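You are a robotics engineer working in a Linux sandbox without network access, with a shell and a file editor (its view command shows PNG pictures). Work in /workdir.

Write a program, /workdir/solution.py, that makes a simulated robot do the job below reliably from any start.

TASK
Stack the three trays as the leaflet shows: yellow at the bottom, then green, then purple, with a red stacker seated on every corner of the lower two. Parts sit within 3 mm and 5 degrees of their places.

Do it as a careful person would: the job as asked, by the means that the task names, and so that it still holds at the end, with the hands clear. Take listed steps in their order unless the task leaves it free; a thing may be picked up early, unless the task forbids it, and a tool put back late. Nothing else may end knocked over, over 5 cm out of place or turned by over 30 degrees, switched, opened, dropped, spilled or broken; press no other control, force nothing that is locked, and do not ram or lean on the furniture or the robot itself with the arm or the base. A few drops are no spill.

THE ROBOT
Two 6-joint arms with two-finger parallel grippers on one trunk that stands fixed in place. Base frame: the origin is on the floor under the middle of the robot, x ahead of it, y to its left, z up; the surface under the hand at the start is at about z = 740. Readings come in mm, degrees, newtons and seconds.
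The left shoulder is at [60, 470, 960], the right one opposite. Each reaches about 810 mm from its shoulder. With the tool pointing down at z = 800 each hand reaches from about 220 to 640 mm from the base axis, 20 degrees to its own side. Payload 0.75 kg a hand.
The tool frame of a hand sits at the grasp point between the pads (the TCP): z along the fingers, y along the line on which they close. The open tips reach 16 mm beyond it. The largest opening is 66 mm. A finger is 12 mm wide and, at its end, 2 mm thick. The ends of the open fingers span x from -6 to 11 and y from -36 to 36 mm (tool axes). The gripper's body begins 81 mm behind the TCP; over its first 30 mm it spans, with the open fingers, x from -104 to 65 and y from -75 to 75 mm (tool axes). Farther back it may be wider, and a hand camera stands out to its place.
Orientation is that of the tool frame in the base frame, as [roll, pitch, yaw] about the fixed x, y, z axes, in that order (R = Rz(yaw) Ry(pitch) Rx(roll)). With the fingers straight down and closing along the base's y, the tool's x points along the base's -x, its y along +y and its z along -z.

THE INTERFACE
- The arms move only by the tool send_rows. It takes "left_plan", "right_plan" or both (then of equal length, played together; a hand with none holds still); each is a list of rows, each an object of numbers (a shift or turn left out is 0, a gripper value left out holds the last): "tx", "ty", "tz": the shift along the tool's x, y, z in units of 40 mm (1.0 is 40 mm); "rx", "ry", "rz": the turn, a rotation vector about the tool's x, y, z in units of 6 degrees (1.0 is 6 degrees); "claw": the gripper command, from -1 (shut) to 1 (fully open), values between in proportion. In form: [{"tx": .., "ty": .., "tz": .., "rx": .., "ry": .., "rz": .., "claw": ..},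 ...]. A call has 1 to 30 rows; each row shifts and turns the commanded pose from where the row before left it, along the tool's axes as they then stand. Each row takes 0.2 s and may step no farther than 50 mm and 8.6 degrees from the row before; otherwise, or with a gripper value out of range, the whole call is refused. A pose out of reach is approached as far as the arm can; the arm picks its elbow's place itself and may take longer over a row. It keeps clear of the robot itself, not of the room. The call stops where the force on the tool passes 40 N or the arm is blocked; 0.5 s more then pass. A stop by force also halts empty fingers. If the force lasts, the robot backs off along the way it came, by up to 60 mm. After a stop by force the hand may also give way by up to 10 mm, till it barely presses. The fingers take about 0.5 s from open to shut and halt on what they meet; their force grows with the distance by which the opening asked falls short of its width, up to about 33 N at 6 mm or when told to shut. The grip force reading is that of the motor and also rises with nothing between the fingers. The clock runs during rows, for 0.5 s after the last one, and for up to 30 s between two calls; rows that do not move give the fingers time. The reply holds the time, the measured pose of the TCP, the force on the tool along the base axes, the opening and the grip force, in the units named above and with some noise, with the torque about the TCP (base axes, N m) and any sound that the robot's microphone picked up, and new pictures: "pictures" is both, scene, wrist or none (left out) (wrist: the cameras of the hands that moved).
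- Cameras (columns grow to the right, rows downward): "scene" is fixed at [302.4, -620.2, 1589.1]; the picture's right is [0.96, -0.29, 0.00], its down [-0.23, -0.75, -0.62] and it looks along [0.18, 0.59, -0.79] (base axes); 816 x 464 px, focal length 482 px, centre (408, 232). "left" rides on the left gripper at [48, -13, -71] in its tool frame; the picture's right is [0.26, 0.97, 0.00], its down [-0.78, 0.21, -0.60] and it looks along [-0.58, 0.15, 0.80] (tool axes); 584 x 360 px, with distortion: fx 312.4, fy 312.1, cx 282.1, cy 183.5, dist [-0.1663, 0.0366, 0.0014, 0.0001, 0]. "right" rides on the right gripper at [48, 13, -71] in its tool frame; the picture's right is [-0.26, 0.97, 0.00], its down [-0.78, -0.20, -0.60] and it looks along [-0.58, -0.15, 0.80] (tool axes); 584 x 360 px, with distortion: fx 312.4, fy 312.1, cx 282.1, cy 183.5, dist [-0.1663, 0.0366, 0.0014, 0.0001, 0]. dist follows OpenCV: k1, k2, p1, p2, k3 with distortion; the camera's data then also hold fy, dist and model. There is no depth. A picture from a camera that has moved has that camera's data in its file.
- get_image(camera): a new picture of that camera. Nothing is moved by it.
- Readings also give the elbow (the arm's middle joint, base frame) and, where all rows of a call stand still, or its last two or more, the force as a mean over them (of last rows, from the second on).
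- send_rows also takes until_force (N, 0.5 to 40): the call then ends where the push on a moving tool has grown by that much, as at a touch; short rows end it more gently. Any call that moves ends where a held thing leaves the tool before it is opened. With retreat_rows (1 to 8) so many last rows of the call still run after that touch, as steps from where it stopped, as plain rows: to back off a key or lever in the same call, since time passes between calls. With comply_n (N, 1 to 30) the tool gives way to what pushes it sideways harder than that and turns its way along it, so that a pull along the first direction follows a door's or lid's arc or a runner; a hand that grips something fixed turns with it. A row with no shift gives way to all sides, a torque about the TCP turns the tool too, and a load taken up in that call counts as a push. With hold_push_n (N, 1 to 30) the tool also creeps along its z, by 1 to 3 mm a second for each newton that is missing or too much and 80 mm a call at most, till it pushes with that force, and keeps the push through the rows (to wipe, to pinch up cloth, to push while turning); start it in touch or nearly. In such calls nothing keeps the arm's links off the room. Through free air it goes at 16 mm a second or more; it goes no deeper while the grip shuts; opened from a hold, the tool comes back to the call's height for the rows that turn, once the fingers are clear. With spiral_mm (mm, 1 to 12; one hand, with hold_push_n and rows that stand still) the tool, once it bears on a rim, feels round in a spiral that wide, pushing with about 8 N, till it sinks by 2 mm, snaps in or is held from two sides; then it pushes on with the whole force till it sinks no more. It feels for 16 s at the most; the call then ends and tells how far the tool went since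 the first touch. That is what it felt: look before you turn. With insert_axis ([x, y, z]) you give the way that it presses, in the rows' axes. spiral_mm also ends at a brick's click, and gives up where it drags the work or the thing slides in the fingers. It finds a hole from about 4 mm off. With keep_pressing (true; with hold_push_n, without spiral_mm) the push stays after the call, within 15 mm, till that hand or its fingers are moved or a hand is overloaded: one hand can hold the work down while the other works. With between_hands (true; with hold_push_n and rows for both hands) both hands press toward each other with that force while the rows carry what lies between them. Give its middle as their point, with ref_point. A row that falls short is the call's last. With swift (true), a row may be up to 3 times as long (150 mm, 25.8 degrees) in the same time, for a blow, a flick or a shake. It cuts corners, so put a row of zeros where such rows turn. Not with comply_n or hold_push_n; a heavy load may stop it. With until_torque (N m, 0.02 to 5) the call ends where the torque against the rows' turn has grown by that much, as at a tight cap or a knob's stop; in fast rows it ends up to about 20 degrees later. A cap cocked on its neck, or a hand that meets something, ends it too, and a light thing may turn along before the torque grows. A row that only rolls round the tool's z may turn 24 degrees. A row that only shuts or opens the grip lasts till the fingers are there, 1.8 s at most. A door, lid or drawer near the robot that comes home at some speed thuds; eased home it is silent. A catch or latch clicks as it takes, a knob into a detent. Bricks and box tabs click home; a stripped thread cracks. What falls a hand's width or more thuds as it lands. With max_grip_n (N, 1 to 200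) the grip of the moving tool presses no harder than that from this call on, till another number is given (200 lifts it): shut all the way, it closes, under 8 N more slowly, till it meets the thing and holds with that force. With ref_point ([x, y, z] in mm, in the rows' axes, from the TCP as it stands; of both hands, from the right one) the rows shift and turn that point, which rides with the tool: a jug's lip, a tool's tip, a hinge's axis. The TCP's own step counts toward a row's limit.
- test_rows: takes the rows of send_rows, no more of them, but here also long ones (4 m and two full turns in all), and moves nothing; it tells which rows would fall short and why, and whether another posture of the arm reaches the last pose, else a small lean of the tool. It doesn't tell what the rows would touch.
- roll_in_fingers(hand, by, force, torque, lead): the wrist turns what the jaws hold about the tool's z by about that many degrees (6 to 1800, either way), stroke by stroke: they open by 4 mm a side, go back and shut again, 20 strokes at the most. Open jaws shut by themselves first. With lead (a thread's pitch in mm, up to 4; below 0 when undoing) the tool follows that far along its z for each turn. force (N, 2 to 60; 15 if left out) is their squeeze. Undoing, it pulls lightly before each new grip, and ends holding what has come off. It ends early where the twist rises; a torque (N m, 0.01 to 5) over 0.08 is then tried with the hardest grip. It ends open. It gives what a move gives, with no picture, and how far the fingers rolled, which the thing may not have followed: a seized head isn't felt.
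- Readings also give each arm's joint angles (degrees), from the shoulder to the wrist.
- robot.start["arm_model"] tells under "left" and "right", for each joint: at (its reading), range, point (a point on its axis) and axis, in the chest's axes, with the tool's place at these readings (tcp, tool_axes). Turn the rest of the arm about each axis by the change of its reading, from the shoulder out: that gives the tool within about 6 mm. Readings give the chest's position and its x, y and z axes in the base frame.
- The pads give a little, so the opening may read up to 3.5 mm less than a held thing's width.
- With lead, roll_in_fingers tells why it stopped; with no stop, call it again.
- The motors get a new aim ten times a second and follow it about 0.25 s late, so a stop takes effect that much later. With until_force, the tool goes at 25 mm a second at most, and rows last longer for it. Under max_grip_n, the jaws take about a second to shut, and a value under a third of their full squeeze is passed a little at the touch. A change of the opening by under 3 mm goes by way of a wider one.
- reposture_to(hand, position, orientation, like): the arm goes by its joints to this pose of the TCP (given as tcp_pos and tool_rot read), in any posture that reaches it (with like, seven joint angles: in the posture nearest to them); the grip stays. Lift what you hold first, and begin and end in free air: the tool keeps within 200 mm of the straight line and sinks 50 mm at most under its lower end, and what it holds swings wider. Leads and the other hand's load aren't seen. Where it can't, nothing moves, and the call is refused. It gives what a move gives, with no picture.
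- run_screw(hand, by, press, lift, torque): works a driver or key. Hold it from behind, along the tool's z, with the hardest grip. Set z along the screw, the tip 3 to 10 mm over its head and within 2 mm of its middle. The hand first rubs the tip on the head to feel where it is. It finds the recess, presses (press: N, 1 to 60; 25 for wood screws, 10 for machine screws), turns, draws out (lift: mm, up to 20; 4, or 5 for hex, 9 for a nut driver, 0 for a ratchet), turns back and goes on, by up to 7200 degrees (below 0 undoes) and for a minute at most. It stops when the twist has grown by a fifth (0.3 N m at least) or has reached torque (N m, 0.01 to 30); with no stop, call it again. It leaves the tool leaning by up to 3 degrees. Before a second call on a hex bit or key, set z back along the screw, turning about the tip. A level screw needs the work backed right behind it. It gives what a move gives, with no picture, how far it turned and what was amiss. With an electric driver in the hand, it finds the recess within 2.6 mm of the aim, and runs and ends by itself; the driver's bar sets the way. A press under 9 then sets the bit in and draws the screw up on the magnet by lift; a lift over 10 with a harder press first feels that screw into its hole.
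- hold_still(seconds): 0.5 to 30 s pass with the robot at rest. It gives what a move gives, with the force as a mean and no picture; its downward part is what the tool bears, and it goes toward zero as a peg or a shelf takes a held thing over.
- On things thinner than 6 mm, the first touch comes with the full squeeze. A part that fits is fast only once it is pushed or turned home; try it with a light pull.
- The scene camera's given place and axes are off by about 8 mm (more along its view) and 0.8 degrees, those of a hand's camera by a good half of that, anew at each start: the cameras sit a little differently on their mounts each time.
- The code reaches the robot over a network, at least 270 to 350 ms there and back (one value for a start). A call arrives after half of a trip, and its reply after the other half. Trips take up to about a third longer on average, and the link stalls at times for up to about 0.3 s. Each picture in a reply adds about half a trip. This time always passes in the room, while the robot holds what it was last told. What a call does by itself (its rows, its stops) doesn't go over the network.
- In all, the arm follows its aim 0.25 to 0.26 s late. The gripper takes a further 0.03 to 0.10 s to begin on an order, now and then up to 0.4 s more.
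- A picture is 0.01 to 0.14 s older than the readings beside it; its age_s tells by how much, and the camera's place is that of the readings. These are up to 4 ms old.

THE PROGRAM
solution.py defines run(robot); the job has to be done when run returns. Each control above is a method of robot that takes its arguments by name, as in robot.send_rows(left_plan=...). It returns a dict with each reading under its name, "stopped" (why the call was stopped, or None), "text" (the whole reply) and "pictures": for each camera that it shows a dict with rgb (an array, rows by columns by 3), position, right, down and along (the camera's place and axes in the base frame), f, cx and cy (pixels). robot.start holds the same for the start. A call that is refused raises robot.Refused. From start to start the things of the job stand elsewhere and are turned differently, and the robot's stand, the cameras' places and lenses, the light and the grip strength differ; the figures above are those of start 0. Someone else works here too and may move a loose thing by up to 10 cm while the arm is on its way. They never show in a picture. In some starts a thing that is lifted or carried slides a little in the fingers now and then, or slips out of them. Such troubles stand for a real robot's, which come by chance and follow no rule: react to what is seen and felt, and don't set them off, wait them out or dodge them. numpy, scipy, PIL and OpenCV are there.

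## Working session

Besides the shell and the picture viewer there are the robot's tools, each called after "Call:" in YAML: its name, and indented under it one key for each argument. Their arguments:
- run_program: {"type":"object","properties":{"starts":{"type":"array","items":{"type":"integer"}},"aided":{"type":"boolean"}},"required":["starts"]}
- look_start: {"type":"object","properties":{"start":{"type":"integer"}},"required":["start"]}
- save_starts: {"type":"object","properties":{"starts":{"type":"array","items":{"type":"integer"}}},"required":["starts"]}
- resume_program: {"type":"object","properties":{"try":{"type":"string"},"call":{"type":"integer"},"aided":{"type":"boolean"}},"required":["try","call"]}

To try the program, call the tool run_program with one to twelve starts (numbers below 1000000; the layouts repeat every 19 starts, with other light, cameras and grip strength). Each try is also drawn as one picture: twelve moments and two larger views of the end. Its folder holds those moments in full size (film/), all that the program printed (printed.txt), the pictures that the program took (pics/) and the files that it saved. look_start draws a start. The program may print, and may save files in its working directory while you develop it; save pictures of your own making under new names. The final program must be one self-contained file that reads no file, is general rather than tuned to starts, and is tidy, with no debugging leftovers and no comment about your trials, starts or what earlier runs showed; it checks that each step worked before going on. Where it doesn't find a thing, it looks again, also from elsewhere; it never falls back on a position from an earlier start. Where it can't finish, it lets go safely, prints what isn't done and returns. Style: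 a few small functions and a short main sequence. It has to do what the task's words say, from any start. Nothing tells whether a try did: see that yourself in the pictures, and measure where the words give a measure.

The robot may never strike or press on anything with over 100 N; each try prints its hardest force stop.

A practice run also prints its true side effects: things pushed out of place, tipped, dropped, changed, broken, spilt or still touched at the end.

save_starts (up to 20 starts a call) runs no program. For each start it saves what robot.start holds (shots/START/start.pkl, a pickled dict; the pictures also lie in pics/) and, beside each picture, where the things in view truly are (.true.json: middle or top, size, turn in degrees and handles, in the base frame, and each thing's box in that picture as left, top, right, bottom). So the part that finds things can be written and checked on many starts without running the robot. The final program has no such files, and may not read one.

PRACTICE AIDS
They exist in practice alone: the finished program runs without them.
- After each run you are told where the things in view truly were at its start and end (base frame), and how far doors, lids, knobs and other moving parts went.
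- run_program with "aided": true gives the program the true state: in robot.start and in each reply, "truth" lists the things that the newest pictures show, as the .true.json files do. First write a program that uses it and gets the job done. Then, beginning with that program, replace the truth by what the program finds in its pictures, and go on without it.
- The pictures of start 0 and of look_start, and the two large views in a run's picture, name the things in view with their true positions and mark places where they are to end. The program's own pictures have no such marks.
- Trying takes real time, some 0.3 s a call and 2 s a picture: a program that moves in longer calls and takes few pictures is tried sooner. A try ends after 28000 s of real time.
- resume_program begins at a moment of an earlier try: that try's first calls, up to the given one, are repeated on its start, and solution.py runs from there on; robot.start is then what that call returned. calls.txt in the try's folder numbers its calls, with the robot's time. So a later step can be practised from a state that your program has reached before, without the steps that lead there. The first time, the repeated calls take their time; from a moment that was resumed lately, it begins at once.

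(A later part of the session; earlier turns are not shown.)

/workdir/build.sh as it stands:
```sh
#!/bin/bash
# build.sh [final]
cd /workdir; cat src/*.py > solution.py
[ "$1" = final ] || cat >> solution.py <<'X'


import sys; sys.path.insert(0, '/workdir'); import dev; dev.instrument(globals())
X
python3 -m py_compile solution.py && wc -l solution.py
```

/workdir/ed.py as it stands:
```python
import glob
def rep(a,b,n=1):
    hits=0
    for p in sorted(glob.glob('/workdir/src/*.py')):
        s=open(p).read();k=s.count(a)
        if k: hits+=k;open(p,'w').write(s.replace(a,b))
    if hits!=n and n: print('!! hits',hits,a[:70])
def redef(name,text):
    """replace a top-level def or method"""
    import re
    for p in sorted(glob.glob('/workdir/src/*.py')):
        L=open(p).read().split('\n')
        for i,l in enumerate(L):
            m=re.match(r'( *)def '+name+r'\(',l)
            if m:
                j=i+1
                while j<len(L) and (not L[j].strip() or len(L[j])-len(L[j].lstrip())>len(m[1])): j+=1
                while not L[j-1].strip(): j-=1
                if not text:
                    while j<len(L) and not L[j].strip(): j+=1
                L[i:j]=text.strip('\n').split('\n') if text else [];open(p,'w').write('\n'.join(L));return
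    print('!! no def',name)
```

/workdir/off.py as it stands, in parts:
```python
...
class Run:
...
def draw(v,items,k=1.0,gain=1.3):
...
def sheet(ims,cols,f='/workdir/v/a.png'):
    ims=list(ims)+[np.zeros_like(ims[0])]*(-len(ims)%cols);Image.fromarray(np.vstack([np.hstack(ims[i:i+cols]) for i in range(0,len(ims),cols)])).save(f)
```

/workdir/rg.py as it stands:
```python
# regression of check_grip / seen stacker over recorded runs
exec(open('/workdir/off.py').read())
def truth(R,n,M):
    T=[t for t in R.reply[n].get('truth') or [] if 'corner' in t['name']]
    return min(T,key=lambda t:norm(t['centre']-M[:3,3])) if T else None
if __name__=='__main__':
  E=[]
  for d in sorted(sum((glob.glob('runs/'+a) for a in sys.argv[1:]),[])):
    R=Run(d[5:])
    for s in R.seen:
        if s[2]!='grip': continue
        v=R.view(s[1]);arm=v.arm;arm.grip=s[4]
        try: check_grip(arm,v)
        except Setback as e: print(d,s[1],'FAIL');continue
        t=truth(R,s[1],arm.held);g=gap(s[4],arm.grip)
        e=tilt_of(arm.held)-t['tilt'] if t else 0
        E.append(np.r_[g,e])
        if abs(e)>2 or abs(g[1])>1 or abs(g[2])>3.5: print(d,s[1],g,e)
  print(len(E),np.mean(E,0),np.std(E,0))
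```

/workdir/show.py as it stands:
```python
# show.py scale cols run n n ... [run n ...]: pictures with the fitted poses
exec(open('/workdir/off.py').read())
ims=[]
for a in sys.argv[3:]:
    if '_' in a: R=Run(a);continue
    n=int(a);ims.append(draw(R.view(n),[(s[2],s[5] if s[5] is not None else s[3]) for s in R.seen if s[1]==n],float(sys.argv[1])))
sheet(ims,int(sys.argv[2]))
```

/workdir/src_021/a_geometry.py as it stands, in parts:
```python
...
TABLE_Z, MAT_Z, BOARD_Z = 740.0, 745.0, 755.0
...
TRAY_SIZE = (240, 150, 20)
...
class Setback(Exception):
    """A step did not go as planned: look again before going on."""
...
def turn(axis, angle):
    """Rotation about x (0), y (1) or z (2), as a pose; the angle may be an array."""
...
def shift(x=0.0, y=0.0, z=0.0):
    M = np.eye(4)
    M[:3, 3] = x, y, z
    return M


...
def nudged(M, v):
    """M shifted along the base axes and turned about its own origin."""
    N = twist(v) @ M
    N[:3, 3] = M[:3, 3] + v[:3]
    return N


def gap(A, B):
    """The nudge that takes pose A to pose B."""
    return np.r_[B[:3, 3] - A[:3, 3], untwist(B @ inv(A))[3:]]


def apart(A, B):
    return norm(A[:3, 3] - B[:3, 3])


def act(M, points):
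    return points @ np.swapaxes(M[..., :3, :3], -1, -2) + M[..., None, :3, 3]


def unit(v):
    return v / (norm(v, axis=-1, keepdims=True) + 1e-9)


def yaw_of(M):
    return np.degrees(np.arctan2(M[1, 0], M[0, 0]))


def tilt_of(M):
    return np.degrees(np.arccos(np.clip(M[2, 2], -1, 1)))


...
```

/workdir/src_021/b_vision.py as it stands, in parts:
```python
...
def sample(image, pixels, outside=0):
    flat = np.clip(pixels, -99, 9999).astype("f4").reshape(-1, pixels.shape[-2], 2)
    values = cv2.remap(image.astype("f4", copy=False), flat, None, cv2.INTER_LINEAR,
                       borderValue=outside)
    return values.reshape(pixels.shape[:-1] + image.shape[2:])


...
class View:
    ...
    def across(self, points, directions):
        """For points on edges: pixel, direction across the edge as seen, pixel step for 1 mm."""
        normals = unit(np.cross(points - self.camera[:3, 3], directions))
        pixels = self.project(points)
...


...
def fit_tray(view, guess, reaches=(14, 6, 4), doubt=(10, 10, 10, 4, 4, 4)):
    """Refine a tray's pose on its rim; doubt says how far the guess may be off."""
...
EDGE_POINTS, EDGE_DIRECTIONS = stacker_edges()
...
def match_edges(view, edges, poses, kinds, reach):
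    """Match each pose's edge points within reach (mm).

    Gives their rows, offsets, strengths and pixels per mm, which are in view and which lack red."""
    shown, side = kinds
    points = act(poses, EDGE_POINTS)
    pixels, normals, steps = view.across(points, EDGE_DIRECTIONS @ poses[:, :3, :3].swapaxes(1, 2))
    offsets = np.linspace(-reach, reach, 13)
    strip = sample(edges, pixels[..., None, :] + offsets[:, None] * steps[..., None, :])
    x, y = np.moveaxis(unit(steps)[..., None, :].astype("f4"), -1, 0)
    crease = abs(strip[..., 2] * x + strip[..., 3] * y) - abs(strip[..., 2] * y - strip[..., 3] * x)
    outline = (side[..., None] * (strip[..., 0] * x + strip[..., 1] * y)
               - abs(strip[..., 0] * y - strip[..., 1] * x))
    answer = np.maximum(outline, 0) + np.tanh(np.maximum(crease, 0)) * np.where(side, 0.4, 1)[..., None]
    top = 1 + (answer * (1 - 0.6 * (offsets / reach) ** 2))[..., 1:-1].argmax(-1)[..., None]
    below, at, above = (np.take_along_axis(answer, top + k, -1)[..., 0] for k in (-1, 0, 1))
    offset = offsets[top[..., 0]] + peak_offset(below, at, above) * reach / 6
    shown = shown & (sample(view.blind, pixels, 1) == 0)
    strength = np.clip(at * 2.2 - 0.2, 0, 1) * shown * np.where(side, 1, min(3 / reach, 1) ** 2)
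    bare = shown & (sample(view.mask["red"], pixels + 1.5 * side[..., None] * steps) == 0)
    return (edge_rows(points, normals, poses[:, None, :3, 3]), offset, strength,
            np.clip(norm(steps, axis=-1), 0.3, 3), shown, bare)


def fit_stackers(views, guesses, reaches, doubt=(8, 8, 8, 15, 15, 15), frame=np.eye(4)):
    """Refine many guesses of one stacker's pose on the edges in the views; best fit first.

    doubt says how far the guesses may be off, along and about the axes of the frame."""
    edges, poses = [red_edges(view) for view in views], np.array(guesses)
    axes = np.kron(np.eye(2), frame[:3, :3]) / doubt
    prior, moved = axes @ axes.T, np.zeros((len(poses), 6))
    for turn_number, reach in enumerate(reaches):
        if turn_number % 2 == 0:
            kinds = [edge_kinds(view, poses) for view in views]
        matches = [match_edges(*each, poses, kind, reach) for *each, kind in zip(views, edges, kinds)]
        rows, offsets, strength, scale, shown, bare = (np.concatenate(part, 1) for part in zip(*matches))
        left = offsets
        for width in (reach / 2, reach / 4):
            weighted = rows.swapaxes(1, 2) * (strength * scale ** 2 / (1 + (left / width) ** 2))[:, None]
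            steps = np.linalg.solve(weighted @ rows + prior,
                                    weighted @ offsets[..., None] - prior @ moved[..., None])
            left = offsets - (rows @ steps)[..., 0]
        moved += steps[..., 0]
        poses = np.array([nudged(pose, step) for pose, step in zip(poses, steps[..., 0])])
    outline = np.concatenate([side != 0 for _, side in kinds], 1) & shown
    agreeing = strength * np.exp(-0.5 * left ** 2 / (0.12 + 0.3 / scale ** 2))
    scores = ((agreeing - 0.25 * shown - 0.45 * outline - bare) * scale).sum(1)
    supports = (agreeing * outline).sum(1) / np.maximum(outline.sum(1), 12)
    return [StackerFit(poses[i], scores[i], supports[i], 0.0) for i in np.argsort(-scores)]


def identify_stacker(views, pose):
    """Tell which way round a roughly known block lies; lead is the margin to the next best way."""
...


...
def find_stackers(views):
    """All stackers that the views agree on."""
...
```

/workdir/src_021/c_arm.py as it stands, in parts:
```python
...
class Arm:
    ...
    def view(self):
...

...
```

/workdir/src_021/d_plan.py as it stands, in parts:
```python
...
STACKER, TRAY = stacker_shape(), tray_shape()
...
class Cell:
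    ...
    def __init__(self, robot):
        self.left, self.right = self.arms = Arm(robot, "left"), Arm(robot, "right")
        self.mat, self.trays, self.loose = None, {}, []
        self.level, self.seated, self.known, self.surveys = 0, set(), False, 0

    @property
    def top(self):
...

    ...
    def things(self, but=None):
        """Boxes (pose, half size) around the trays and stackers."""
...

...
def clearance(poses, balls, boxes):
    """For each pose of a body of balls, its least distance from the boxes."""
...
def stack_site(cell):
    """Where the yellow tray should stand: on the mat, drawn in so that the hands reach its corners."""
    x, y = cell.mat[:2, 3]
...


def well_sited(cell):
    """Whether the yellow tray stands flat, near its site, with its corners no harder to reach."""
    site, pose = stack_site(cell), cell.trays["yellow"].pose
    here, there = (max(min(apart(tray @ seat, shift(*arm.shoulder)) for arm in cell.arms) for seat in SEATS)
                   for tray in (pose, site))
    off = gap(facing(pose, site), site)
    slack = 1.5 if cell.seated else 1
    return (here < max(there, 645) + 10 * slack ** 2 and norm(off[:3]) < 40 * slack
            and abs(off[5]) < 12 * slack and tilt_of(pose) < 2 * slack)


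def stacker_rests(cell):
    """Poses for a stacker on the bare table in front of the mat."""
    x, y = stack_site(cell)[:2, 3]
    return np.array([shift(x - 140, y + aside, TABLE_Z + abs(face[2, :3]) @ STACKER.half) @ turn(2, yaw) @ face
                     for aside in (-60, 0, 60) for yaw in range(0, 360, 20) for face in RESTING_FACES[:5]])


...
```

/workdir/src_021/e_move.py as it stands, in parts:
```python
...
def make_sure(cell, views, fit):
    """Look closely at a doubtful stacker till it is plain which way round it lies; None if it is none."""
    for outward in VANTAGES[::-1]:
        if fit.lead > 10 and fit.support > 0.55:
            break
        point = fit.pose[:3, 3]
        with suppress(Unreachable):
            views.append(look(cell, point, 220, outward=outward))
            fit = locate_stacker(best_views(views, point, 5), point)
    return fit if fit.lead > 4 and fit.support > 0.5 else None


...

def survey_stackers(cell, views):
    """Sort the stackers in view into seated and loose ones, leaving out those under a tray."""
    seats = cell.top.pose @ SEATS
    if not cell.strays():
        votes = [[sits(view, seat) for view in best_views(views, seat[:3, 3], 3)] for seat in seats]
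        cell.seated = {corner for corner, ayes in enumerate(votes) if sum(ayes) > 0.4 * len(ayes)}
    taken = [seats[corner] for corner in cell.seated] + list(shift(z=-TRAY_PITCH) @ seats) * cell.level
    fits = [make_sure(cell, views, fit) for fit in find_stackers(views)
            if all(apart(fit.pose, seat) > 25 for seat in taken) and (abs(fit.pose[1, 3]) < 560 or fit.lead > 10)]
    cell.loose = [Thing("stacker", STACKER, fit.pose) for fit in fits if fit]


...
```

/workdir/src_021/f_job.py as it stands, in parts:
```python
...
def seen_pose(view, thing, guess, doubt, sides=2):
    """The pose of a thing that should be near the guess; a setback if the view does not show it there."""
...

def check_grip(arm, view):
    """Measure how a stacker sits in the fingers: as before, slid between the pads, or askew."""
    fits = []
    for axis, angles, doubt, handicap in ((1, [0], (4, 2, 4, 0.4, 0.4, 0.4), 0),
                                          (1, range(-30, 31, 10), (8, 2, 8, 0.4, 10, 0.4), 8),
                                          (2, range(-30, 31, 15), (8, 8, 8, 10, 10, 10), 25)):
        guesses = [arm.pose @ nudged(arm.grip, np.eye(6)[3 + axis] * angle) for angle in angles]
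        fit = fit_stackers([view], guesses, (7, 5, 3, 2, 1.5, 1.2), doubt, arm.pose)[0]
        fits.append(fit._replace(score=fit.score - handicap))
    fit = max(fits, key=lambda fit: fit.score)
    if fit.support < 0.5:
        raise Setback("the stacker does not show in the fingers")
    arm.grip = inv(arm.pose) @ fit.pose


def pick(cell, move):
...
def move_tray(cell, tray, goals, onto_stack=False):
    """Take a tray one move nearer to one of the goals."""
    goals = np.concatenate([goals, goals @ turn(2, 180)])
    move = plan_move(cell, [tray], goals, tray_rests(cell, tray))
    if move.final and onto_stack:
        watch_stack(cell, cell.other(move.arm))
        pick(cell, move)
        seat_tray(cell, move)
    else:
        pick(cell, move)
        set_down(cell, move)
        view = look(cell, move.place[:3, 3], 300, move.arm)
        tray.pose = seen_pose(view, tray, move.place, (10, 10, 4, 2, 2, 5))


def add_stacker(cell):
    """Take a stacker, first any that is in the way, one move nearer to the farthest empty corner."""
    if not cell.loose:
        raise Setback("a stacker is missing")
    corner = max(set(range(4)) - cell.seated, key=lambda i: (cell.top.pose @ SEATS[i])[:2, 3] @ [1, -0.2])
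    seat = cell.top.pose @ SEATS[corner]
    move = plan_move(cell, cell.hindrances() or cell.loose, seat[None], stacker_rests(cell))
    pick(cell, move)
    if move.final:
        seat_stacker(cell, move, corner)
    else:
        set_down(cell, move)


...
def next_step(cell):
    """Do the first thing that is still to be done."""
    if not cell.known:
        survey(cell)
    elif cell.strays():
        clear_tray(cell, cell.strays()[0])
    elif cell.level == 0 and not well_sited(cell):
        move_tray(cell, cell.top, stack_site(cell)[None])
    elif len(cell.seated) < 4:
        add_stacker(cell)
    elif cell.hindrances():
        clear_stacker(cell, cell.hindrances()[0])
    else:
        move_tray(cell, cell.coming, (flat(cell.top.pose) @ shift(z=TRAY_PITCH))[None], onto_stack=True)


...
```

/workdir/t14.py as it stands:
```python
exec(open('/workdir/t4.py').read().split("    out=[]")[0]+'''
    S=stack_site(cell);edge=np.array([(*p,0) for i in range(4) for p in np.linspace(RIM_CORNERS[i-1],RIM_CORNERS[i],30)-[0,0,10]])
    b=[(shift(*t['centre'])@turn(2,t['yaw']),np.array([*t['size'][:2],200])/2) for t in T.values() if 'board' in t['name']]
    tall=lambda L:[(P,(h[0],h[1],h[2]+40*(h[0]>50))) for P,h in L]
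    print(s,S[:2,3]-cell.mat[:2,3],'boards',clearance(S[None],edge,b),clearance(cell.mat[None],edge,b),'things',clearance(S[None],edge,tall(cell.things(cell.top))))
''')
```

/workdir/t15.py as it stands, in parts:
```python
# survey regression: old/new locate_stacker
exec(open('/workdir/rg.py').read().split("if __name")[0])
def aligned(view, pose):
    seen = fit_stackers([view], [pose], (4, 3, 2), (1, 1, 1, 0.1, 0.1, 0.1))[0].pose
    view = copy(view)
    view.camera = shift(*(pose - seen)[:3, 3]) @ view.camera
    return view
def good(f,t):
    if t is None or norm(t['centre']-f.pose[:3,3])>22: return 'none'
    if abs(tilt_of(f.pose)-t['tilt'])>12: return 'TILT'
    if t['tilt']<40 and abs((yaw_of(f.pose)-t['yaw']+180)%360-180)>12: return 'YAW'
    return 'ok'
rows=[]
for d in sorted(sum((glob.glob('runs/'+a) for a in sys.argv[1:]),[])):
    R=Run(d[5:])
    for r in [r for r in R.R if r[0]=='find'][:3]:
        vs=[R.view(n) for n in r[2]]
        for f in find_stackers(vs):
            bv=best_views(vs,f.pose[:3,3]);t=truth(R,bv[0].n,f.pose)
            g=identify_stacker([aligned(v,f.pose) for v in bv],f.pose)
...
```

View /workdir/v/a.png

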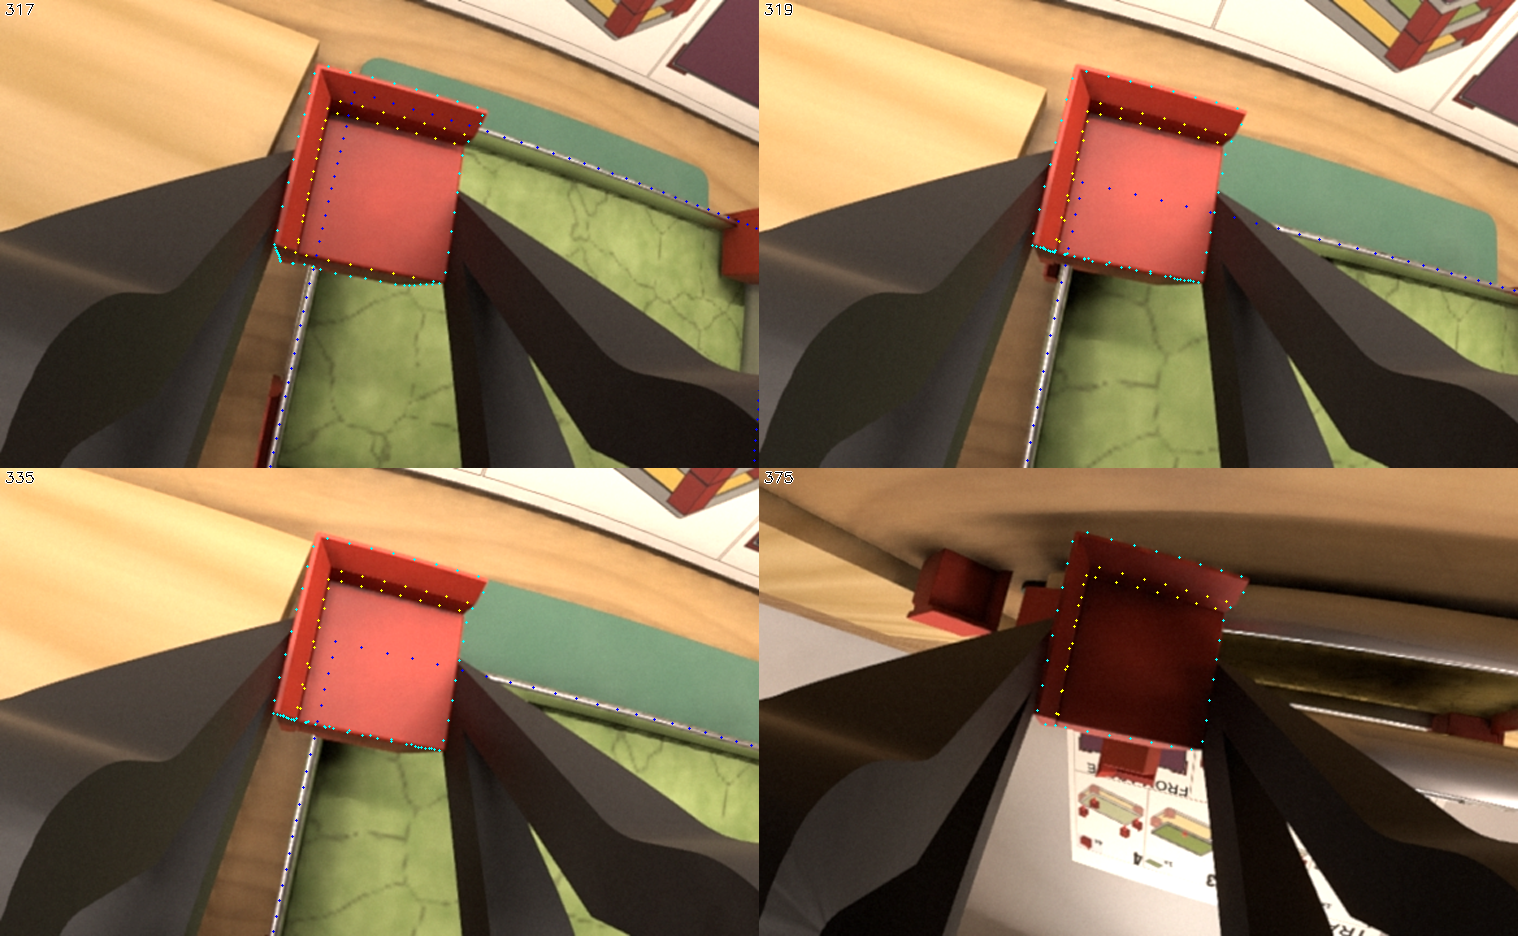

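```bash
cd /workdir && cat > rg2.py <<'X'
# chained regression of check_grip over recorded runs
exec(open('/workdir/rg.py').read().split("if __name")[0])
F=fit_stackers;log=[]
def fit_stackers(*a,**k):
    r=F(*a,**k);log.append(f'{r[0].support:.2f}/{r[0].score:.0f}');return r
E=[];W=[];S=[]
for d in sorted(sum((glob.glob('runs/'+a) for a in sys.argv[1:]),[])):
    R=Run(d[5:]);prev=None
    for s in R.seen:
        if s[2]=='stacker': prev=None
        if s[2]!='grip': continue
        v=R.view(s[1]);arm=v.arm;arm.grip=g0=s[4] if prev is None else prev;log.clear()
        try: check_grip(arm,v)
        except Setback as e: print(d[6:],s[1],'FAIL',log,arm.width);continue
        prev=arm.grip;t=truth(R,s[1],arm.held);g=gap(g0,arm.grip);S.append(max(float(l[:4]) for l in log))
        e=tilt_of(arm.held)-t['tilt'] if t else 0
        E.append(np.r_[g,e]);W.append(arm.width)
        if abs(e)>2.3 or norm(g[3:])>2.5: print(d[6:],s[1],g.round(1),round(e,1),log,arm.width)
print(len(E),np.std(E,0),np.percentile(W,[0,3,50,90,97,100]),np.percentile(S,[0,1,5,50]))
X
python3 rg2.py '02[01]*'
cat > e1.py <<'X'
from ed import *
rep('''    shown = shown & (sample(view.blind, pixels, 1) == 0)
''','''    length = norm(np.cross(unit(points - view.camera[:3, 3]), directions), axis=-1)
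    shown = shown * (sample(view.blind, pixels, 1) == 0) * np.minimum(1.3 * length, 1)
''')
rep('''    points = act(poses, EDGE_POINTS)
    pixels, normals, steps = view.across(points, EDGE_DIRECTIONS @ poses[:, :3, :3].swapaxes(1, 2))
''','''    points, directions = act(poses, EDGE_POINTS), EDGE_DIRECTIONS @ poses[:, :3, :3].swapaxes(1, 2)
    pixels, normals, steps = view.across(points, directions)
''')
rep("bare = shown & (sample(","bare = shown * (sample(")
rep("for _, side in kinds], 1) & shown","for _, side in kinds], 1) * shown")
rep("which are in view and which lack red","how well each shows and which lack red")
X
python3 e1.py; echo NEW; python3 rg2.py '02[01]*'
```

```text
20_start1 235 [-0.   0.2 -2.8  0.1 -4.3 -0.1] 3.8 ['0.73/36', '0.82/54', '0.80/46'] 33.2
20_start1 237 [-0.  -0.2  1.3  0.2  0.7 -0.4] -4.4 ['0.83/71', '0.92/78', '0.91/81'] 33.2
20_start1 239 [ 0.6  0.   0.3 -0.4  3.9 -0.1] 0.0 ['0.84/66', '0.92/78', '0.91/80'] 33.2
20_start1 352 [ 4.7 -0.7  2.8 -0.  22.3 -0.2] 0.5 ['0.46/-16', '0.81/66', '0.81/66'] 33.2
20_start1 414 [ 0.6 -1.  -0.8 -0.5  0.1  0.1] -2.3 ['0.75/60', '0.73/60', '0.93/79'] 33.6
20_start1 416 [ 0.   0.1 -0.1 -0.4  0.1  0. ] -2.4 ['0.76/60', '0.75/62', '0.89/78'] 33.6
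20_start1 418 [-0.1  0.1  0.2 -0.3  0.1 -0. ] -2.5 ['0.80/67', '0.80/70', '0.91/80'] 33.6
20_start1 622 [-0.4  0.1  2.3 -0.   2.6 -0.1] 0.7 ['0.85/28', '0.89/43', '0.89/47'] 33.2
20_start14 438 [ 2.7 -0.6 -1.2 -6.3 -0.8 -9.4] -1.7 ['0.47/-36', '0.47/-30', '0.87/69'] 33.8
20_start16 150 [ 0.5  0.2  0.5 -0.   2.8  0.2] 1.8 ['0.90/69', '0.92/89', '0.91/72'] 33.3
20_start16 387 [  6.7   3.6   7.  -19.3   9.9  25. ] -43.6 ['0.08/-163', '0.03/-85', '0.52/-65'] 33.3
20_start16 436 [-0.7  0.7  1.3  6.4  4.8  1.6] -0.9 ['0.52/-1', '0.53/3', '0.81/45'] 34.1
20_start16 463 [-0.2 -0.6  2.1 -4.2  1.9 13.3] 2.0 ['0.18/-70', '0.30/-79', '0.89/50'] 33.3
20_start2 349 [-1.3  0.2  4.9 -0.   5.5 -0.1] 1.3 ['0.82/22', '0.89/33', '0.90/31'] 33.1
20_start2 499 [-1.2 -0.3  2.8 -0.2  2.9  0.2] -0.4 ['0.79/58', '0.92/70', '0.94/67'] 33.1
20_start2 537 [ -3.7  -1.4   3.3 -19.7   1.3 -13.1] -1.7 ['0.40/-127', '0.50/-110', '0.82/-32'] 33.5
20_start2 539 [-0.6 -0.1 -0.5 -0.  -2.8 -0.3] 0.5 ['0.85/57', '0.87/69', '0.85/71'] 33.5
20_start2 541 [ 0.   0.  -0.  -0.1  0.  -0.2] -2.5 ['0.86/61', '0.86/61', '0.87/70'] 33.5
20_start8 404 [ 0.2  0.1 -0.2 -0.1 -0.  -0. ] -2.5 ['0.92/84', '0.92/84', '0.90/81'] 33.2
20_start8 501 [-0.1  0.1 -1.4  0.3  2.6  0.1] 1.5 ['0.80/37', '0.78/49', '0.79/49'] 33.2
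21_start19 181 [-1.2  0.6 -1.8 -0.  -2.6 -0.1] 0.7 ['0.82/-16', '0.84/-7', '0.85/-7'] 33.4
21_start19 186 [ 0.9 -0.1  0.4  0.1  4.6  0.3] 3.3 ['0.93/66', '0.85/81', '0.92/78'] 33.4
21_start19 280 [-1.2 -0.5 -0.5 -0.  -0.1  0. ] 2.3 ['0.85/74', '0.89/76', '0.89/76'] 33.4
21_start19 313 [ 0.2  0.4 -0.  -0.   3.  -0.2] 2.7 ['0.93/72', '0.93/93', '0.92/76'] 33.4
21_start19 316 [-0.4  0.1  0.2  0.1 -0.2 -0.1] -2.5 ['0.80/33', '0.82/40', '0.85/44'] 33.4
21_start22 171 [-0.5  0.   2.2  0.   2.8 -0.1] 1.3 ['0.86/16', '0.90/43', '0.91/45'] 33.4
21_start22 222 [-0.9 -0.2  3.7 -0.2  2.9  0.1] -0.2 ['0.79/65', '0.84/84', '0.84/84'] 33.4
21_start25 302 [-2.6  0.1  2.4  0.1  0.2 -0.2] -3.4 ['0.84/71', '0.89/76', '0.88/76'] 33.2
21_start25 633 [ 1.  -0.1  1.5 -0.   4.5 -0.1] -0.4 ['0.65/25', '0.91/81', '0.91/81'] 33.2
21_start25 654 [ 0.  -0.1  0.7 -0.1  3.   0.3] -0.1 ['0.90/76', '0.94/94', '0.93/93'] 33.2
21_start26 99 [ 0.6 -0.1  0.7 -0.   4.5  0.1] 2.9 ['0.88/50', '0.88/69', '0.89/65'] 33.4
21_start28 93 [-1.  -0.2  0.3  0.2 -3.4  0.1] 2.9 ['0.79/40', '0.83/60', '0.70/52'] 33.3
21_start28 95 [ 0.  -0.  -0.1  0.2 -0.   0.1] -3.1 ['0.84/63', '0.82/62', '0.79/65'] 33.3
21_start28 132 [-1.1  0.   2.4 -0.1  3.1  0.3] 1.0 ['0.85/61', '0.91/89', '0.91/90'] 33.1
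21_start34 133 [-1.5 -0.6  3.3  0.1  5.   0.5] 0.9 ['0.51/13', '0.73/30', '0.82/42'] 33.3
21_start34 284 [ 0.8 -0.2  1.6 -0.3  7.   0.2] 5.7 ['0.47/-8', '0.66/25', '0.64/25'] 33.3
21_start34 286 [-0.1 -0.2 -0.4  0.   0.1  0.1] -5.4 ['0.57/15', '0.57/14', '0.62/24'] 33.3
21_start34 302 [ 0.4 -0.1  2.3 -0.2 -4.4  0.2] -0.6 ['0.83/54', '0.81/75', '0.79/75'] 33.3
21_start34 319 [-0.1  1.5  2.1 -4.7  4.9 -2.9] 6.5 ['0.60/14', '0.67/29', '0.70/49'] 33.3
21_start34 333 [ 0.1 -0.  -0.3  0.  -0.1 -0. ] -6.7 ['0.67/39', '0.65/54', '0.72/57'] 33.3
21_start34 335 [-0.  -0.   0.1 -0.1  0.1  0.1] -5.7 ['0.67/43', '0.68/47', '0.83/64'] 33.3
21_start34 343 [ 0.  -0.  -0.1  0.1  0.2 -0. ] -6.1 ['0.69/45', '0.64/52', '0.72/63'] 33.3
21_start34 345 [-0.   0.   0.2  0.  -0.2 -0. ] -5.5 ['0.70/48', '0.68/57', '0.86/67'] 33.3
21_start34 355 [ 0.1 -0.  -0.2 -0.   0.2  0. ] -6.7 ['0.69/43', '0.69/46', '0.73/58'] 33.3
21_start34 357 [ 0.1 -0.  -0.1 -0.   0.1  0.1] -5.5 ['0.73/54', '0.69/60', '0.72/67'] 33.3
21_start34 375 [ 1.5 -2.1 -2.3  7.4  1.4  3.5] -4.2 ['0.42/-58', '0.54/-10', '0.76/18'] 33.3
21_start34 428 [ 0.6  0.1  0.5 -0.4  4.4  0.1] 4.1 ['0.42/18', '0.78/65', '0.74/52'] 33.3
488 [0.82 0.34 1.38 1.39 1.46 1.5  2.33] [33.1 33.1 33.3 33.4 33.6 44.5] [0.52 0.67 0.75 0.89]
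NEW
20_start1 235 [-0.   0.2 -2.7  0.1 -4.5 -0.1] 3.9 ['0.72/36', '0.75/50', '0.78/44'] 33.2
20_start1 237 [ 0.6 -0.3  1.7 -0.1  5.  -0.2] -0.1 ['0.76/66', '0.90/77', '0.90/80'] 33.2
20_start1 352 [ 4.7 -0.7  2.9  0.  22.4 -0.2] 0.5 ['0.45/-15', '0.69/66', '0.63/51'] 33.2
20_start1 414 [ 0.6 -1.  -0.9 -0.5  0.1  0.1] -2.3 ['0.76/62', '0.74/61', '0.91/76'] 33.6
20_start1 416 [ 0.   0.1 -0.1 -0.4  0.1  0. ] -2.4 ['0.77/61', '0.75/63', '0.88/77'] 33.6
20_start1 418 [-0.   0.1  0.2 -0.3  0.1 -0.1] -2.5 ['0.80/68', '0.79/70', '0.90/79'] 33.6
20_start1 622 [-0.4  0.1  2.4  0.1  2.6 -0.1] 0.6 ['0.76/21', '0.82/41', '0.83/40'] 33.2
20_start14 438 [ 2.7 -0.6 -1.  -6.3 -0.6 -9.4] -1.6 ['0.49/-28', '0.48/-25', '0.78/63'] 33.8
20_start16 150 [ 0.4  0.2  0.5 -0.   2.9  0.2] 1.9 ['0.89/68', '0.85/79', '0.84/77'] 33.3
20_start16 387 [  6.5   4.7   6.8 -22.1   9.7  23.5] -42.3 ['0.09/-129', '0.03/-80', '0.56/-32'] 33.3
20_start16 436 [-0.8  0.7  1.4  6.3  4.8  1.5] -0.9 ['0.42/-2', '0.55/16', '0.73/42'] 34.1
20_start16 463 [-0.2 -0.6  2.1 -4.2  1.9 13.4] 2.1 ['0.14/-76', '0.14/-71', '0.87/51'] 33.3
20_start2 349 [-1.5  0.2  4.9  0.1  4.8 -0.1] 0.6 ['0.84/23', '0.89/31', '0.90/28'] 33.1
20_start2 499 [-1.3 -0.3  2.9 -0.1  2.7  0.2] -0.7 ['0.78/58', '0.91/70', '0.88/62'] 33.1
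20_start2 537 [ -3.8  -1.4   3.2 -19.5   1.2 -13.1] -1.6 ['0.44/-103', '0.43/-100', '0.79/-40'] 33.5
20_start2 539 [-0.6 -0.1 -0.5 -0.1 -2.7 -0.3] 0.5 ['0.83/57', '0.84/67', '0.76/70'] 33.5
20_start2 541 [ 0.   0.1 -0.  -0.1  0.  -0.2] -2.5 ['0.85/60', '0.85/61', '0.85/69'] 33.5
20_start5 317 [-0.4 -0.3 -3.   0.4 -2.3 -0. ] 2.3 ['0.86/66', '0.79/75', '0.81/79'] 33.1
20_start8 501 [-0.1  0.1 -1.4  0.2  2.6  0.1] 1.5 ['0.71/34', '0.71/47', '0.72/50'] 33.2
21_start19 181 [-1.2  0.6 -1.9 -0.  -2.8 -0.1] 0.9 ['0.81/-17', '0.85/-5', '0.84/-6'] 33.4
21_start19 186 [ 0.7 -0.1  0.6  0.1  4.9 -0. ] 3.5 ['0.93/66', '0.88/85', '0.94/79'] 33.4
21_start19 280 [-1.2 -0.5 -0.5 -0.1 -0.1  0.1] 2.3 ['0.85/74', '0.89/76', '0.89/74'] 33.4
21_start19 313 [ 0.2  0.4 -0.  -0.   3.  -0.2] 2.8 ['0.92/71', '0.86/84', '0.91/75'] 33.4
21_start19 316 [-0.4  0.1  0.1  0.1 -0.2 -0.1] -2.6 ['0.78/32', '0.80/38', '0.83/43'] 33.4
21_start22 171 [-0.5  0.   2.1  0.1  2.8 -0.1] 1.3 ['0.78/10', '0.84/39', '0.85/40'] 33.4
21_start22 222 [-0.9 -0.2  3.9 -0.1  3.  -0.1] -0.3 ['0.71/62', '0.78/82', '0.78/81'] 33.4
21_start25 302 [-2.6  0.1  2.4  0.1  0.2 -0.2] -3.4 ['0.82/70', '0.87/75', '0.87/75'] 33.2
21_start25 633 [ 1.  -0.1  1.5 -0.   4.6 -0.1] -0.4 ['0.59/12', '0.87/79', '0.87/79'] 33.2
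21_start25 654 [-0.  -0.   0.7 -0.2  3.   0.3] -0.1 ['0.83/62', '0.84/79', '0.84/77'] 33.2
21_start26 97 [ 0.5  0.2  0.5 -0.4  3.6  0. ] 2.4 ['0.81/43', '0.85/53', '0.83/51'] 33.4
21_start28 93 [-0.9 -0.2  0.3  0.2 -3.2  0.1] 2.8 ['0.69/36', '0.81/57', '0.69/52'] 33.3
21_start28 95 [ 0.  -0.  -0.1  0.2 -0.   0.1] -2.9 ['0.83/63', '0.81/62', '0.78/65'] 33.3
21_start28 132 [-1.1  0.1  2.4 -0.   3.1  0.2] 1.0 ['0.84/61', '0.83/76', '0.83/77'] 33.1
21_start34 133 [-1.6 -0.6  3.3  0.1  5.1  0.4] 1.0 ['0.50/13', '0.68/32', '0.71/29'] 33.3
21_start34 284 [ 0.8 -0.4  1.5 -0.2  7.6  0.5] 6.2 ['0.49/19', '0.63/29', '0.70/42'] 33.3
21_start34 286 [-0.   0.  -0.3 -0.  -0.2  0.2] -4.7 ['0.66/37', '0.66/37', '0.68/42'] 33.3
21_start34 302 [ 0.3 -0.1  2.3 -0.2 -3.3  0.2] -0.9 ['0.74/46', '0.71/66', '0.71/65'] 33.3
21_start34 319 [ 0.7  0.   1.5 -0.   7.2 -0. ] 4.8 ['0.52/28', '0.77/63', '0.72/51'] 33.3
21_start34 333 [-0.8  0.1 -1.2 -0.1 -6.9 -0. ] 1.2 ['0.73/54', '0.81/74', '0.68/67'] 33.3
21_start34 428 [ 0.5 -0.   0.3 -0.   3.6  0.1] 4.0 ['0.48/41', '0.81/71', '0.82/72'] 33.3
488 [0.82 0.35 1.37 1.41 1.52 1.43 2.16] [33.1 33.1 33.3 33.4 33.6 44.5] [0.56 0.64 0.71 0.86]
```

```bash
cd /workdir && cp src/b_vision.py /tmp/b_prev.py; cat > e1.py <<'X'
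from ed import *
rep('''    bare = shown * (sample(view.mask["red"], pixels + 1.5 * side[..., None] * steps) == 0)
''','''    inside, outside = (sample(view.mask["red"], pixels + side[..., None] * by)
                       for by in (1.5 * steps, -0.4 * steps - 3 * unit(steps)))
    bare = shown * ((inside == 0) + 0.7 * abs(side) * outside)
''')
X
python3 e1.py; sed -i 's/if abs(e)>2.3 or norm(g\[3:\])>2.5/if abs(e)>3/; s/^print(len(E),np.std(E,0)/print(len(E),np.percentile(abs(np.array(E)[:,6]),[50,80,90,95,98]),np.std(E,0)/' rg2.py; python3 rg2.py '02[01]*'; cp src/b_vision.py /tmp/b_spill.py; cp /tmp/b_prev.py src/b_vision.py; python3 rg2.py '02[01]*' | tail -1;  python3 show.py 1.3 2 020_start16 387 021_start34 428 021_start19 186 021_start25 302
```

```text
20_start1 235 [-0.   0.2 -2.7  0.1 -4.5 -0.1] 3.9 ['0.72/21', '0.75/34', '0.78/30'] 33.2
20_start16 387 [  6.5   4.7   6.8 -22.1   9.7  23.5] -42.3 ['0.09/-136', '0.03/-88', '0.56/-36'] 33.3
21_start19 186 [ 0.7 -0.1  0.6  0.1  4.9 -0. ] 3.5 ['0.93/66', '0.88/84', '0.94/78'] 33.4
21_start25 302 [-2.6  0.1  2.4  0.1  0.2 -0.2] -3.4 ['0.82/69', '0.87/74', '0.87/74'] 33.2
21_start34 284 FAIL ['0.49/9', '0.63/16', '0.69/24'] 33.3
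21_start34 286 [ 0.7 -0.4  1.2 -0.2  7.1  0.3] -5.0 ['0.45/9', '0.63/22', '0.68/30'] 33.3
21_start34 319 [ 0.7  0.   1.5 -0.   7.2 -0. ] 4.8 ['0.52/15', '0.77/45', '0.72/31'] 33.3
21_start34 428 [ 0.5 -0.   0.3 -0.   3.6  0.1] 4.0 ['0.48/25', '0.81/55', '0.82/58'] 33.3
487 [0.55 0.97 1.47 1.92 2.65] [0.82 0.35 1.37 1.41 1.52 1.43 2.14] [33.1 33.1 33.3 33.4 33.6 44.5] [0.56 0.64 0.71 0.86]
488 [0.55 0.97 1.52 1.94 2.79] [0.82 0.35 1.37 1.41 1.52 1.43 2.16] [33.1 33.1 33.3 33.4 33.6 44.5] [0.56 0.64 0.71 0.86]
```

View /workdir/v/a.png

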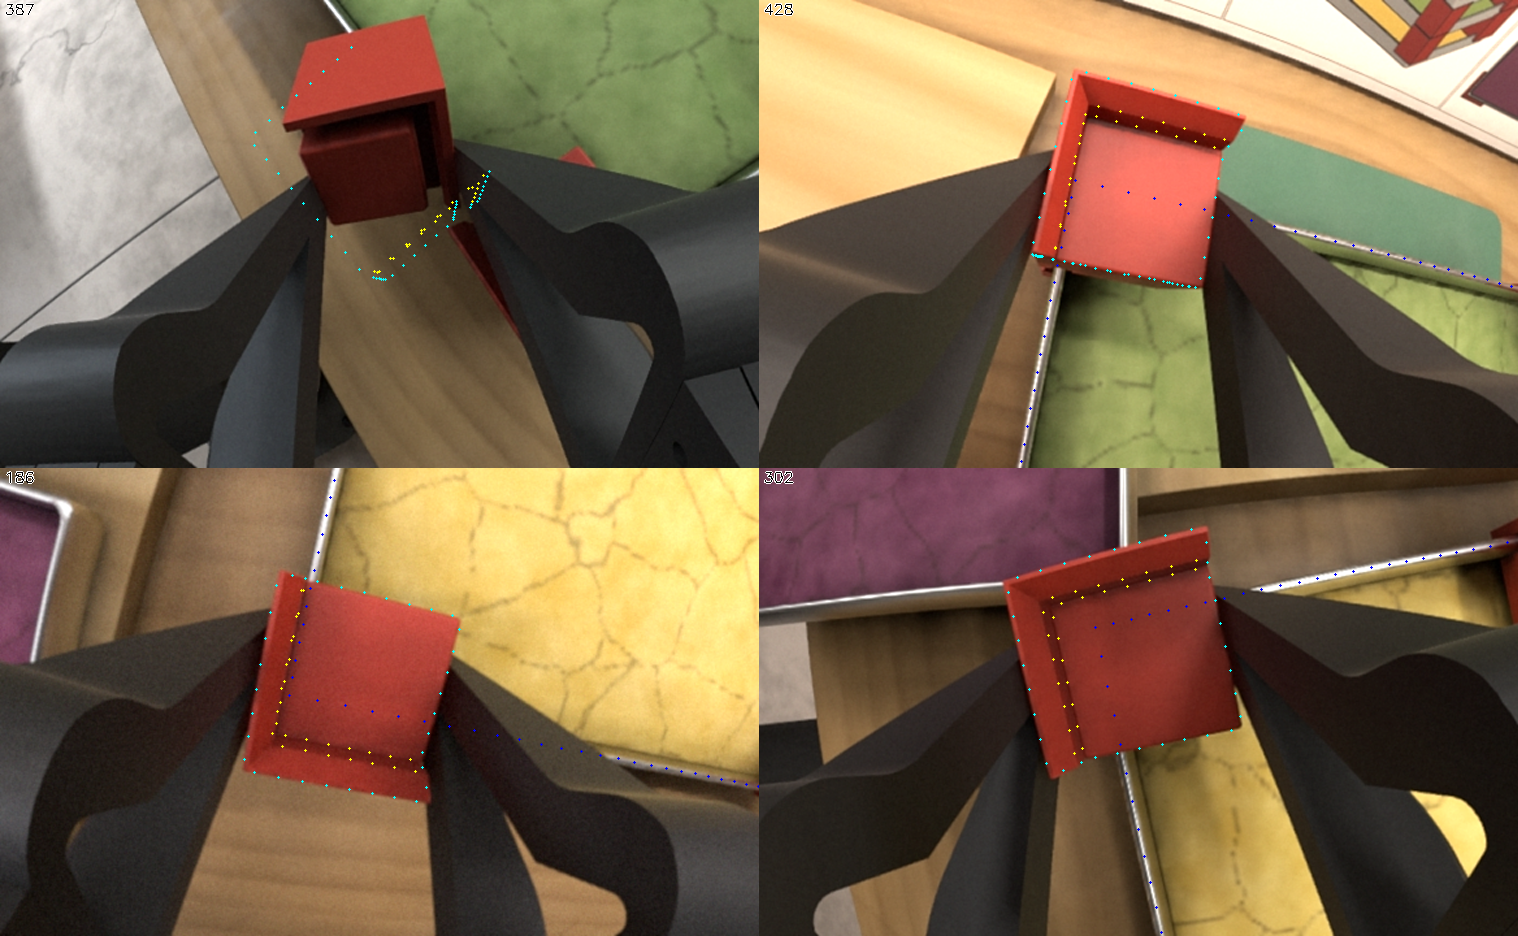

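```bash
cd /workdir && cat > e1.py <<'X'
from ed import *
redef('locate_stacker','''
def aligned(view, pose):
    """The view with its camera shifted by the little that makes it agree on a stacker's place."""
    seen = fit_stackers([view], [pose], (4, 3, 2), (1, 1, 1, 0.1, 0.1, 0.1))[0].pose
    view = copy(view)
    view.camera = shift(*gap(seen, pose)[:3]) @ view.camera
    return view


def locate_stacker(views, point):
    """The full pose of the stacker whose block lies near the point."""
    leans = [np.eye(4)] + [turn(2, a) @ turn(0, 26) @ turn(2, -a) for a in range(0, 360, 60)]
    guesses = [shift(*point) @ lean @ turn(2, yaw + 90 * i) @ shift(z=5)
               for lean in leans for i, yaw in enumerate(range(0, 90, 18))]
    pose = identify_stacker(views, fit_stackers(views, guesses, (10, 7, 5, 3))[0].pose).pose
    return identify_stacker([aligned(view, pose) for view in views], pose)
''')
redef('check_grip','''
def check_grip(arm, view):
    """Measure how a stacker sits in the fingers: as before, slid between the pads, or askew."""
    fits = []
    for axis, angles, doubt, handicap, needed in ((1, [0], (4, 2, 4, 0.4, 0.4, 0.4), 0, 0.45),
                                                  (1, range(-30, 31, 10), (8, 2, 8, 0.4, 10, 0.4), 10, 0.5),
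                                                  (2, range(-30, 31, 15), (8, 8, 8, 10, 10, 10), 25, 0.62)):
        guesses = [arm.pose @ nudged(arm.grip, np.eye(6)[3 + axis] * angle) for angle in angles]
        fit = fit_stackers([view], guesses, (7, 5, 3, 2, 1.5, 1.2), doubt, arm.pose)[0]
        if fit.support > needed:
            fits.append(fit._replace(score=fit.score - handicap))
    if not fits:
        raise Setback("the stacker does not show in the fingers")
    arm.grip = inv(arm.pose) @ max(fits, key=lambda fit: fit.score).pose
''')
rep("if fit.lead > 10 and fit.support > 0.55:","if fit.lead > 10 and fit.support > 0.62:")
rep("return fit if fit.lead > 4 and fit.support > 0.5 else None","return fit if fit.lead > 4 and fit.support > 0.52 else None")
rep('''    fits = [make_sure(cell, views, fit) for fit in find_stackers(views)
            if all(apart(fit.pose, seat) > 25 for seat in taken) and (abs(fit.pose[1, 3]) < 560 or fit.lead > 10)]''',
'''    fits = [make_sure(cell, views, fit) for fit in find_stackers(views)
            if all(apart(fit.pose, seat) > 25 for seat in taken)
            and (fit.lead > 12 or (abs(fit.pose[:2, 3]) < (750, 560)).all())]''')
redef('stack_site','''
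def choose_site(cell):
    """Where the yellow tray should stand: on the mat, clear of other things, and drawn in so that
    the hands reach its corners. After many tries it keeps nearer to the mat's middle."""
    x, y = cell.mat[:2, 3]
    yaw, daring = np.clip(yaw_of(cell.mat) % 180, 86, 94), np.clip(1.75 - cell.sitings / 4, 0, 1)
    offsets = daring * np.array(list(product(range(-45, 6, 5), range(-25, 26, 5))))
    sites = np.array([shift(x + dx, y + dy, MAT_Z + TRAY_SIZE[2]) @ turn(2, yaw) for dx, dy in offsets])
    crowding = np.maximum(18 - clearance(sites, TRAY.balls, cell.things(but=cell.top)), 0)
    wish = np.clip(0.5 * (470 - x), -45, 0), np.clip(-y, -25, 25)
    cell.site = sites[(norm(offsets - wish, axis=1) + 4 * crowding).argmin()]
''')
rep('stack_site(cell), cell.trays["yellow"].pose','cell.site, cell.top.pose')
rep('stack_site(cell)[:','cell.site[:',2)
rep('''        move_tray(cell, cell.top, stack_site(cell)[None])''','''        site_yellow(cell)''')
rep('''def add_stacker(cell):''','''def site_yellow(cell):
    """Take the yellow tray one move nearer to where the stack can be built."""
    choose_site(cell)
    move_tray(cell, cell.top, cell.site[None])
    cell.sitings += 1


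def add_stacker(cell):''')
rep('''        self.mat, self.trays, self.loose = None, {}, []
        self.level, self.seated, self.known, self.surveys = 0, set(), False, 0
''','''        self.mat, self.site, self.trays, self.loose = None, None, {}, []
        self.level, self.seated = 0, set()
        self.known, self.surveys, self.sitings = False, 0, 0
''')
rep('''    survey_stackers(cell, views)
    cell.known = True''','''    survey_stackers(cell, views)
    if cell.site is None:
        choose_site(cell)
    cell.known = True''')
rep("seen_pose(view, tray, move.place, (10, 10, 4, 2, 2, 5))","seen_pose(view, tray, move.place, (10, 10, 6, 3, 3, 5), sides=3)")
X
python3 e1.py; ./build.sh; sed -i 's/S=stack_site(cell)/choose_site(cell);S=cell.site/' t4.py t14.py; python3 t14.py; python3 t11.py '02[01]*'; python3 - <<'X'
exec(open('/workdir/off.py').read())
R=Run('021_start36');s=[s for s in R.seen if s[1]==183][0];v=R.view(183)
T=trace_rim
def trace_rim(*a):
    r=T(*a);print(len(r[0]),r[1],np.round(r[0][:,6].mean(),1) if len(r[0]) else '',end=' | ');return r
f=fit_tray(v,s[3],(12,5,4),s[4]);print(gap(s[3],f.pose),f[2:])
sheet([draw(v,[('tray',f.pose)],2,1)],1)
X
```

```text
1476 solution.py
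0 [-45.  25.] boards [32.] [50.] things [42.]
1 [-5. 15.] boards [59.] [45.] things [61.]
2 [-35.  10.] boards [28.] [35.] things [19.]
3 [-20. -25.] boards [32.] [54.] things [19.]
4 [-40.  20.] boards [15.] [35.] things [26.]
5 [  0. -25.] boards [41.] [65.] things [32.]
6 [ 0. 20.] boards [22.] [41.] things [17.]
7 [-20.  25.] boards [48.] [40.] things [68.]
8 [-20. -15.] boards [60.] [47.] things [16.]
9 [-30. -25.] boards [34.] [65.] things [44.]
10 [-20.  25.] boards [90.] [65.] things [36.]
11 [-45.  25.] boards [64.] [36.] things [48.]
12 [-30.  10.] boards [54.] [40.] things [19.]
13 [-20. -25.] boards [40.] [45.] things [30.]
14 [-45.  20.] boards [27.] [43.] things [37.]
15 [-40.  20.] boards [29.] [44.] things [18.]
16 [-35. -15.] boards [41.] [37.] things [22.]
17 [  0. -15.] boards [63.] [58.] things [16.]
18 [-40. -25.] boards [23.] [44.] things [43.]
439 438 [[0.01 0.  ]
 [0.06 0.  ]
 [0.08 0.01]]
22 20_start1 249 0 2.3 0.0 0.03 False
22 20_start1 279 0 1.0 0.03 0.02 False
20 20_start16 399 1 1.2 0.06 0.39 False
0 20_start2 199 0 0.7 0.03 0.07 True
-1 21_start26 32 0 0.8 0.98 0.04 False
-1 21_start26 255 1 1.2 0.9 0.0 False
-1 21_start26 255 1 1.2 0.89 0.0 False
-1 21_start26 237 1 1.1 0.92 0.0 False
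-1 21_start26 325 1 1.1 0.88 0.0 False
-1 21_start26 349 1 1.1 0.91 0.0 False
-1 21_start26 347 1 1.1 0.91 0.0 False
-1 21_start34 112 0 0.8 0.99 0.0 False
-1 21_start34 408 1 1.2 0.89 0.0 False
-1 21_start34 408 1 1.1 0.84 0.0 False
-1 21_start34 390 1 1.0 0.98 0.0 False
-1 21_start34 406 1 1.1 0.91 0.0 False
-1 21_start34 390 1 1.2 0.91 0.04 False
-1 21_start34 388 1 1.2 0.92 0.0 False
0 21_start34 521 1 0.7 0.04 0.06 True
66 85 -1.9 | 0 123  | 81 81 -0.3 | 141 141 -0.5 | 43 85 -0.1 | 0 119  | 74 74 0.3 | 141 141 0.1 | 40 85 0.3 | 0 122  | 78 78 0.0 | 141 141 0.0 | [-1.94 -3.16  2.27 -1.93 -1.52 -0.78] (3, np.float64(0.5751173708920188))
```

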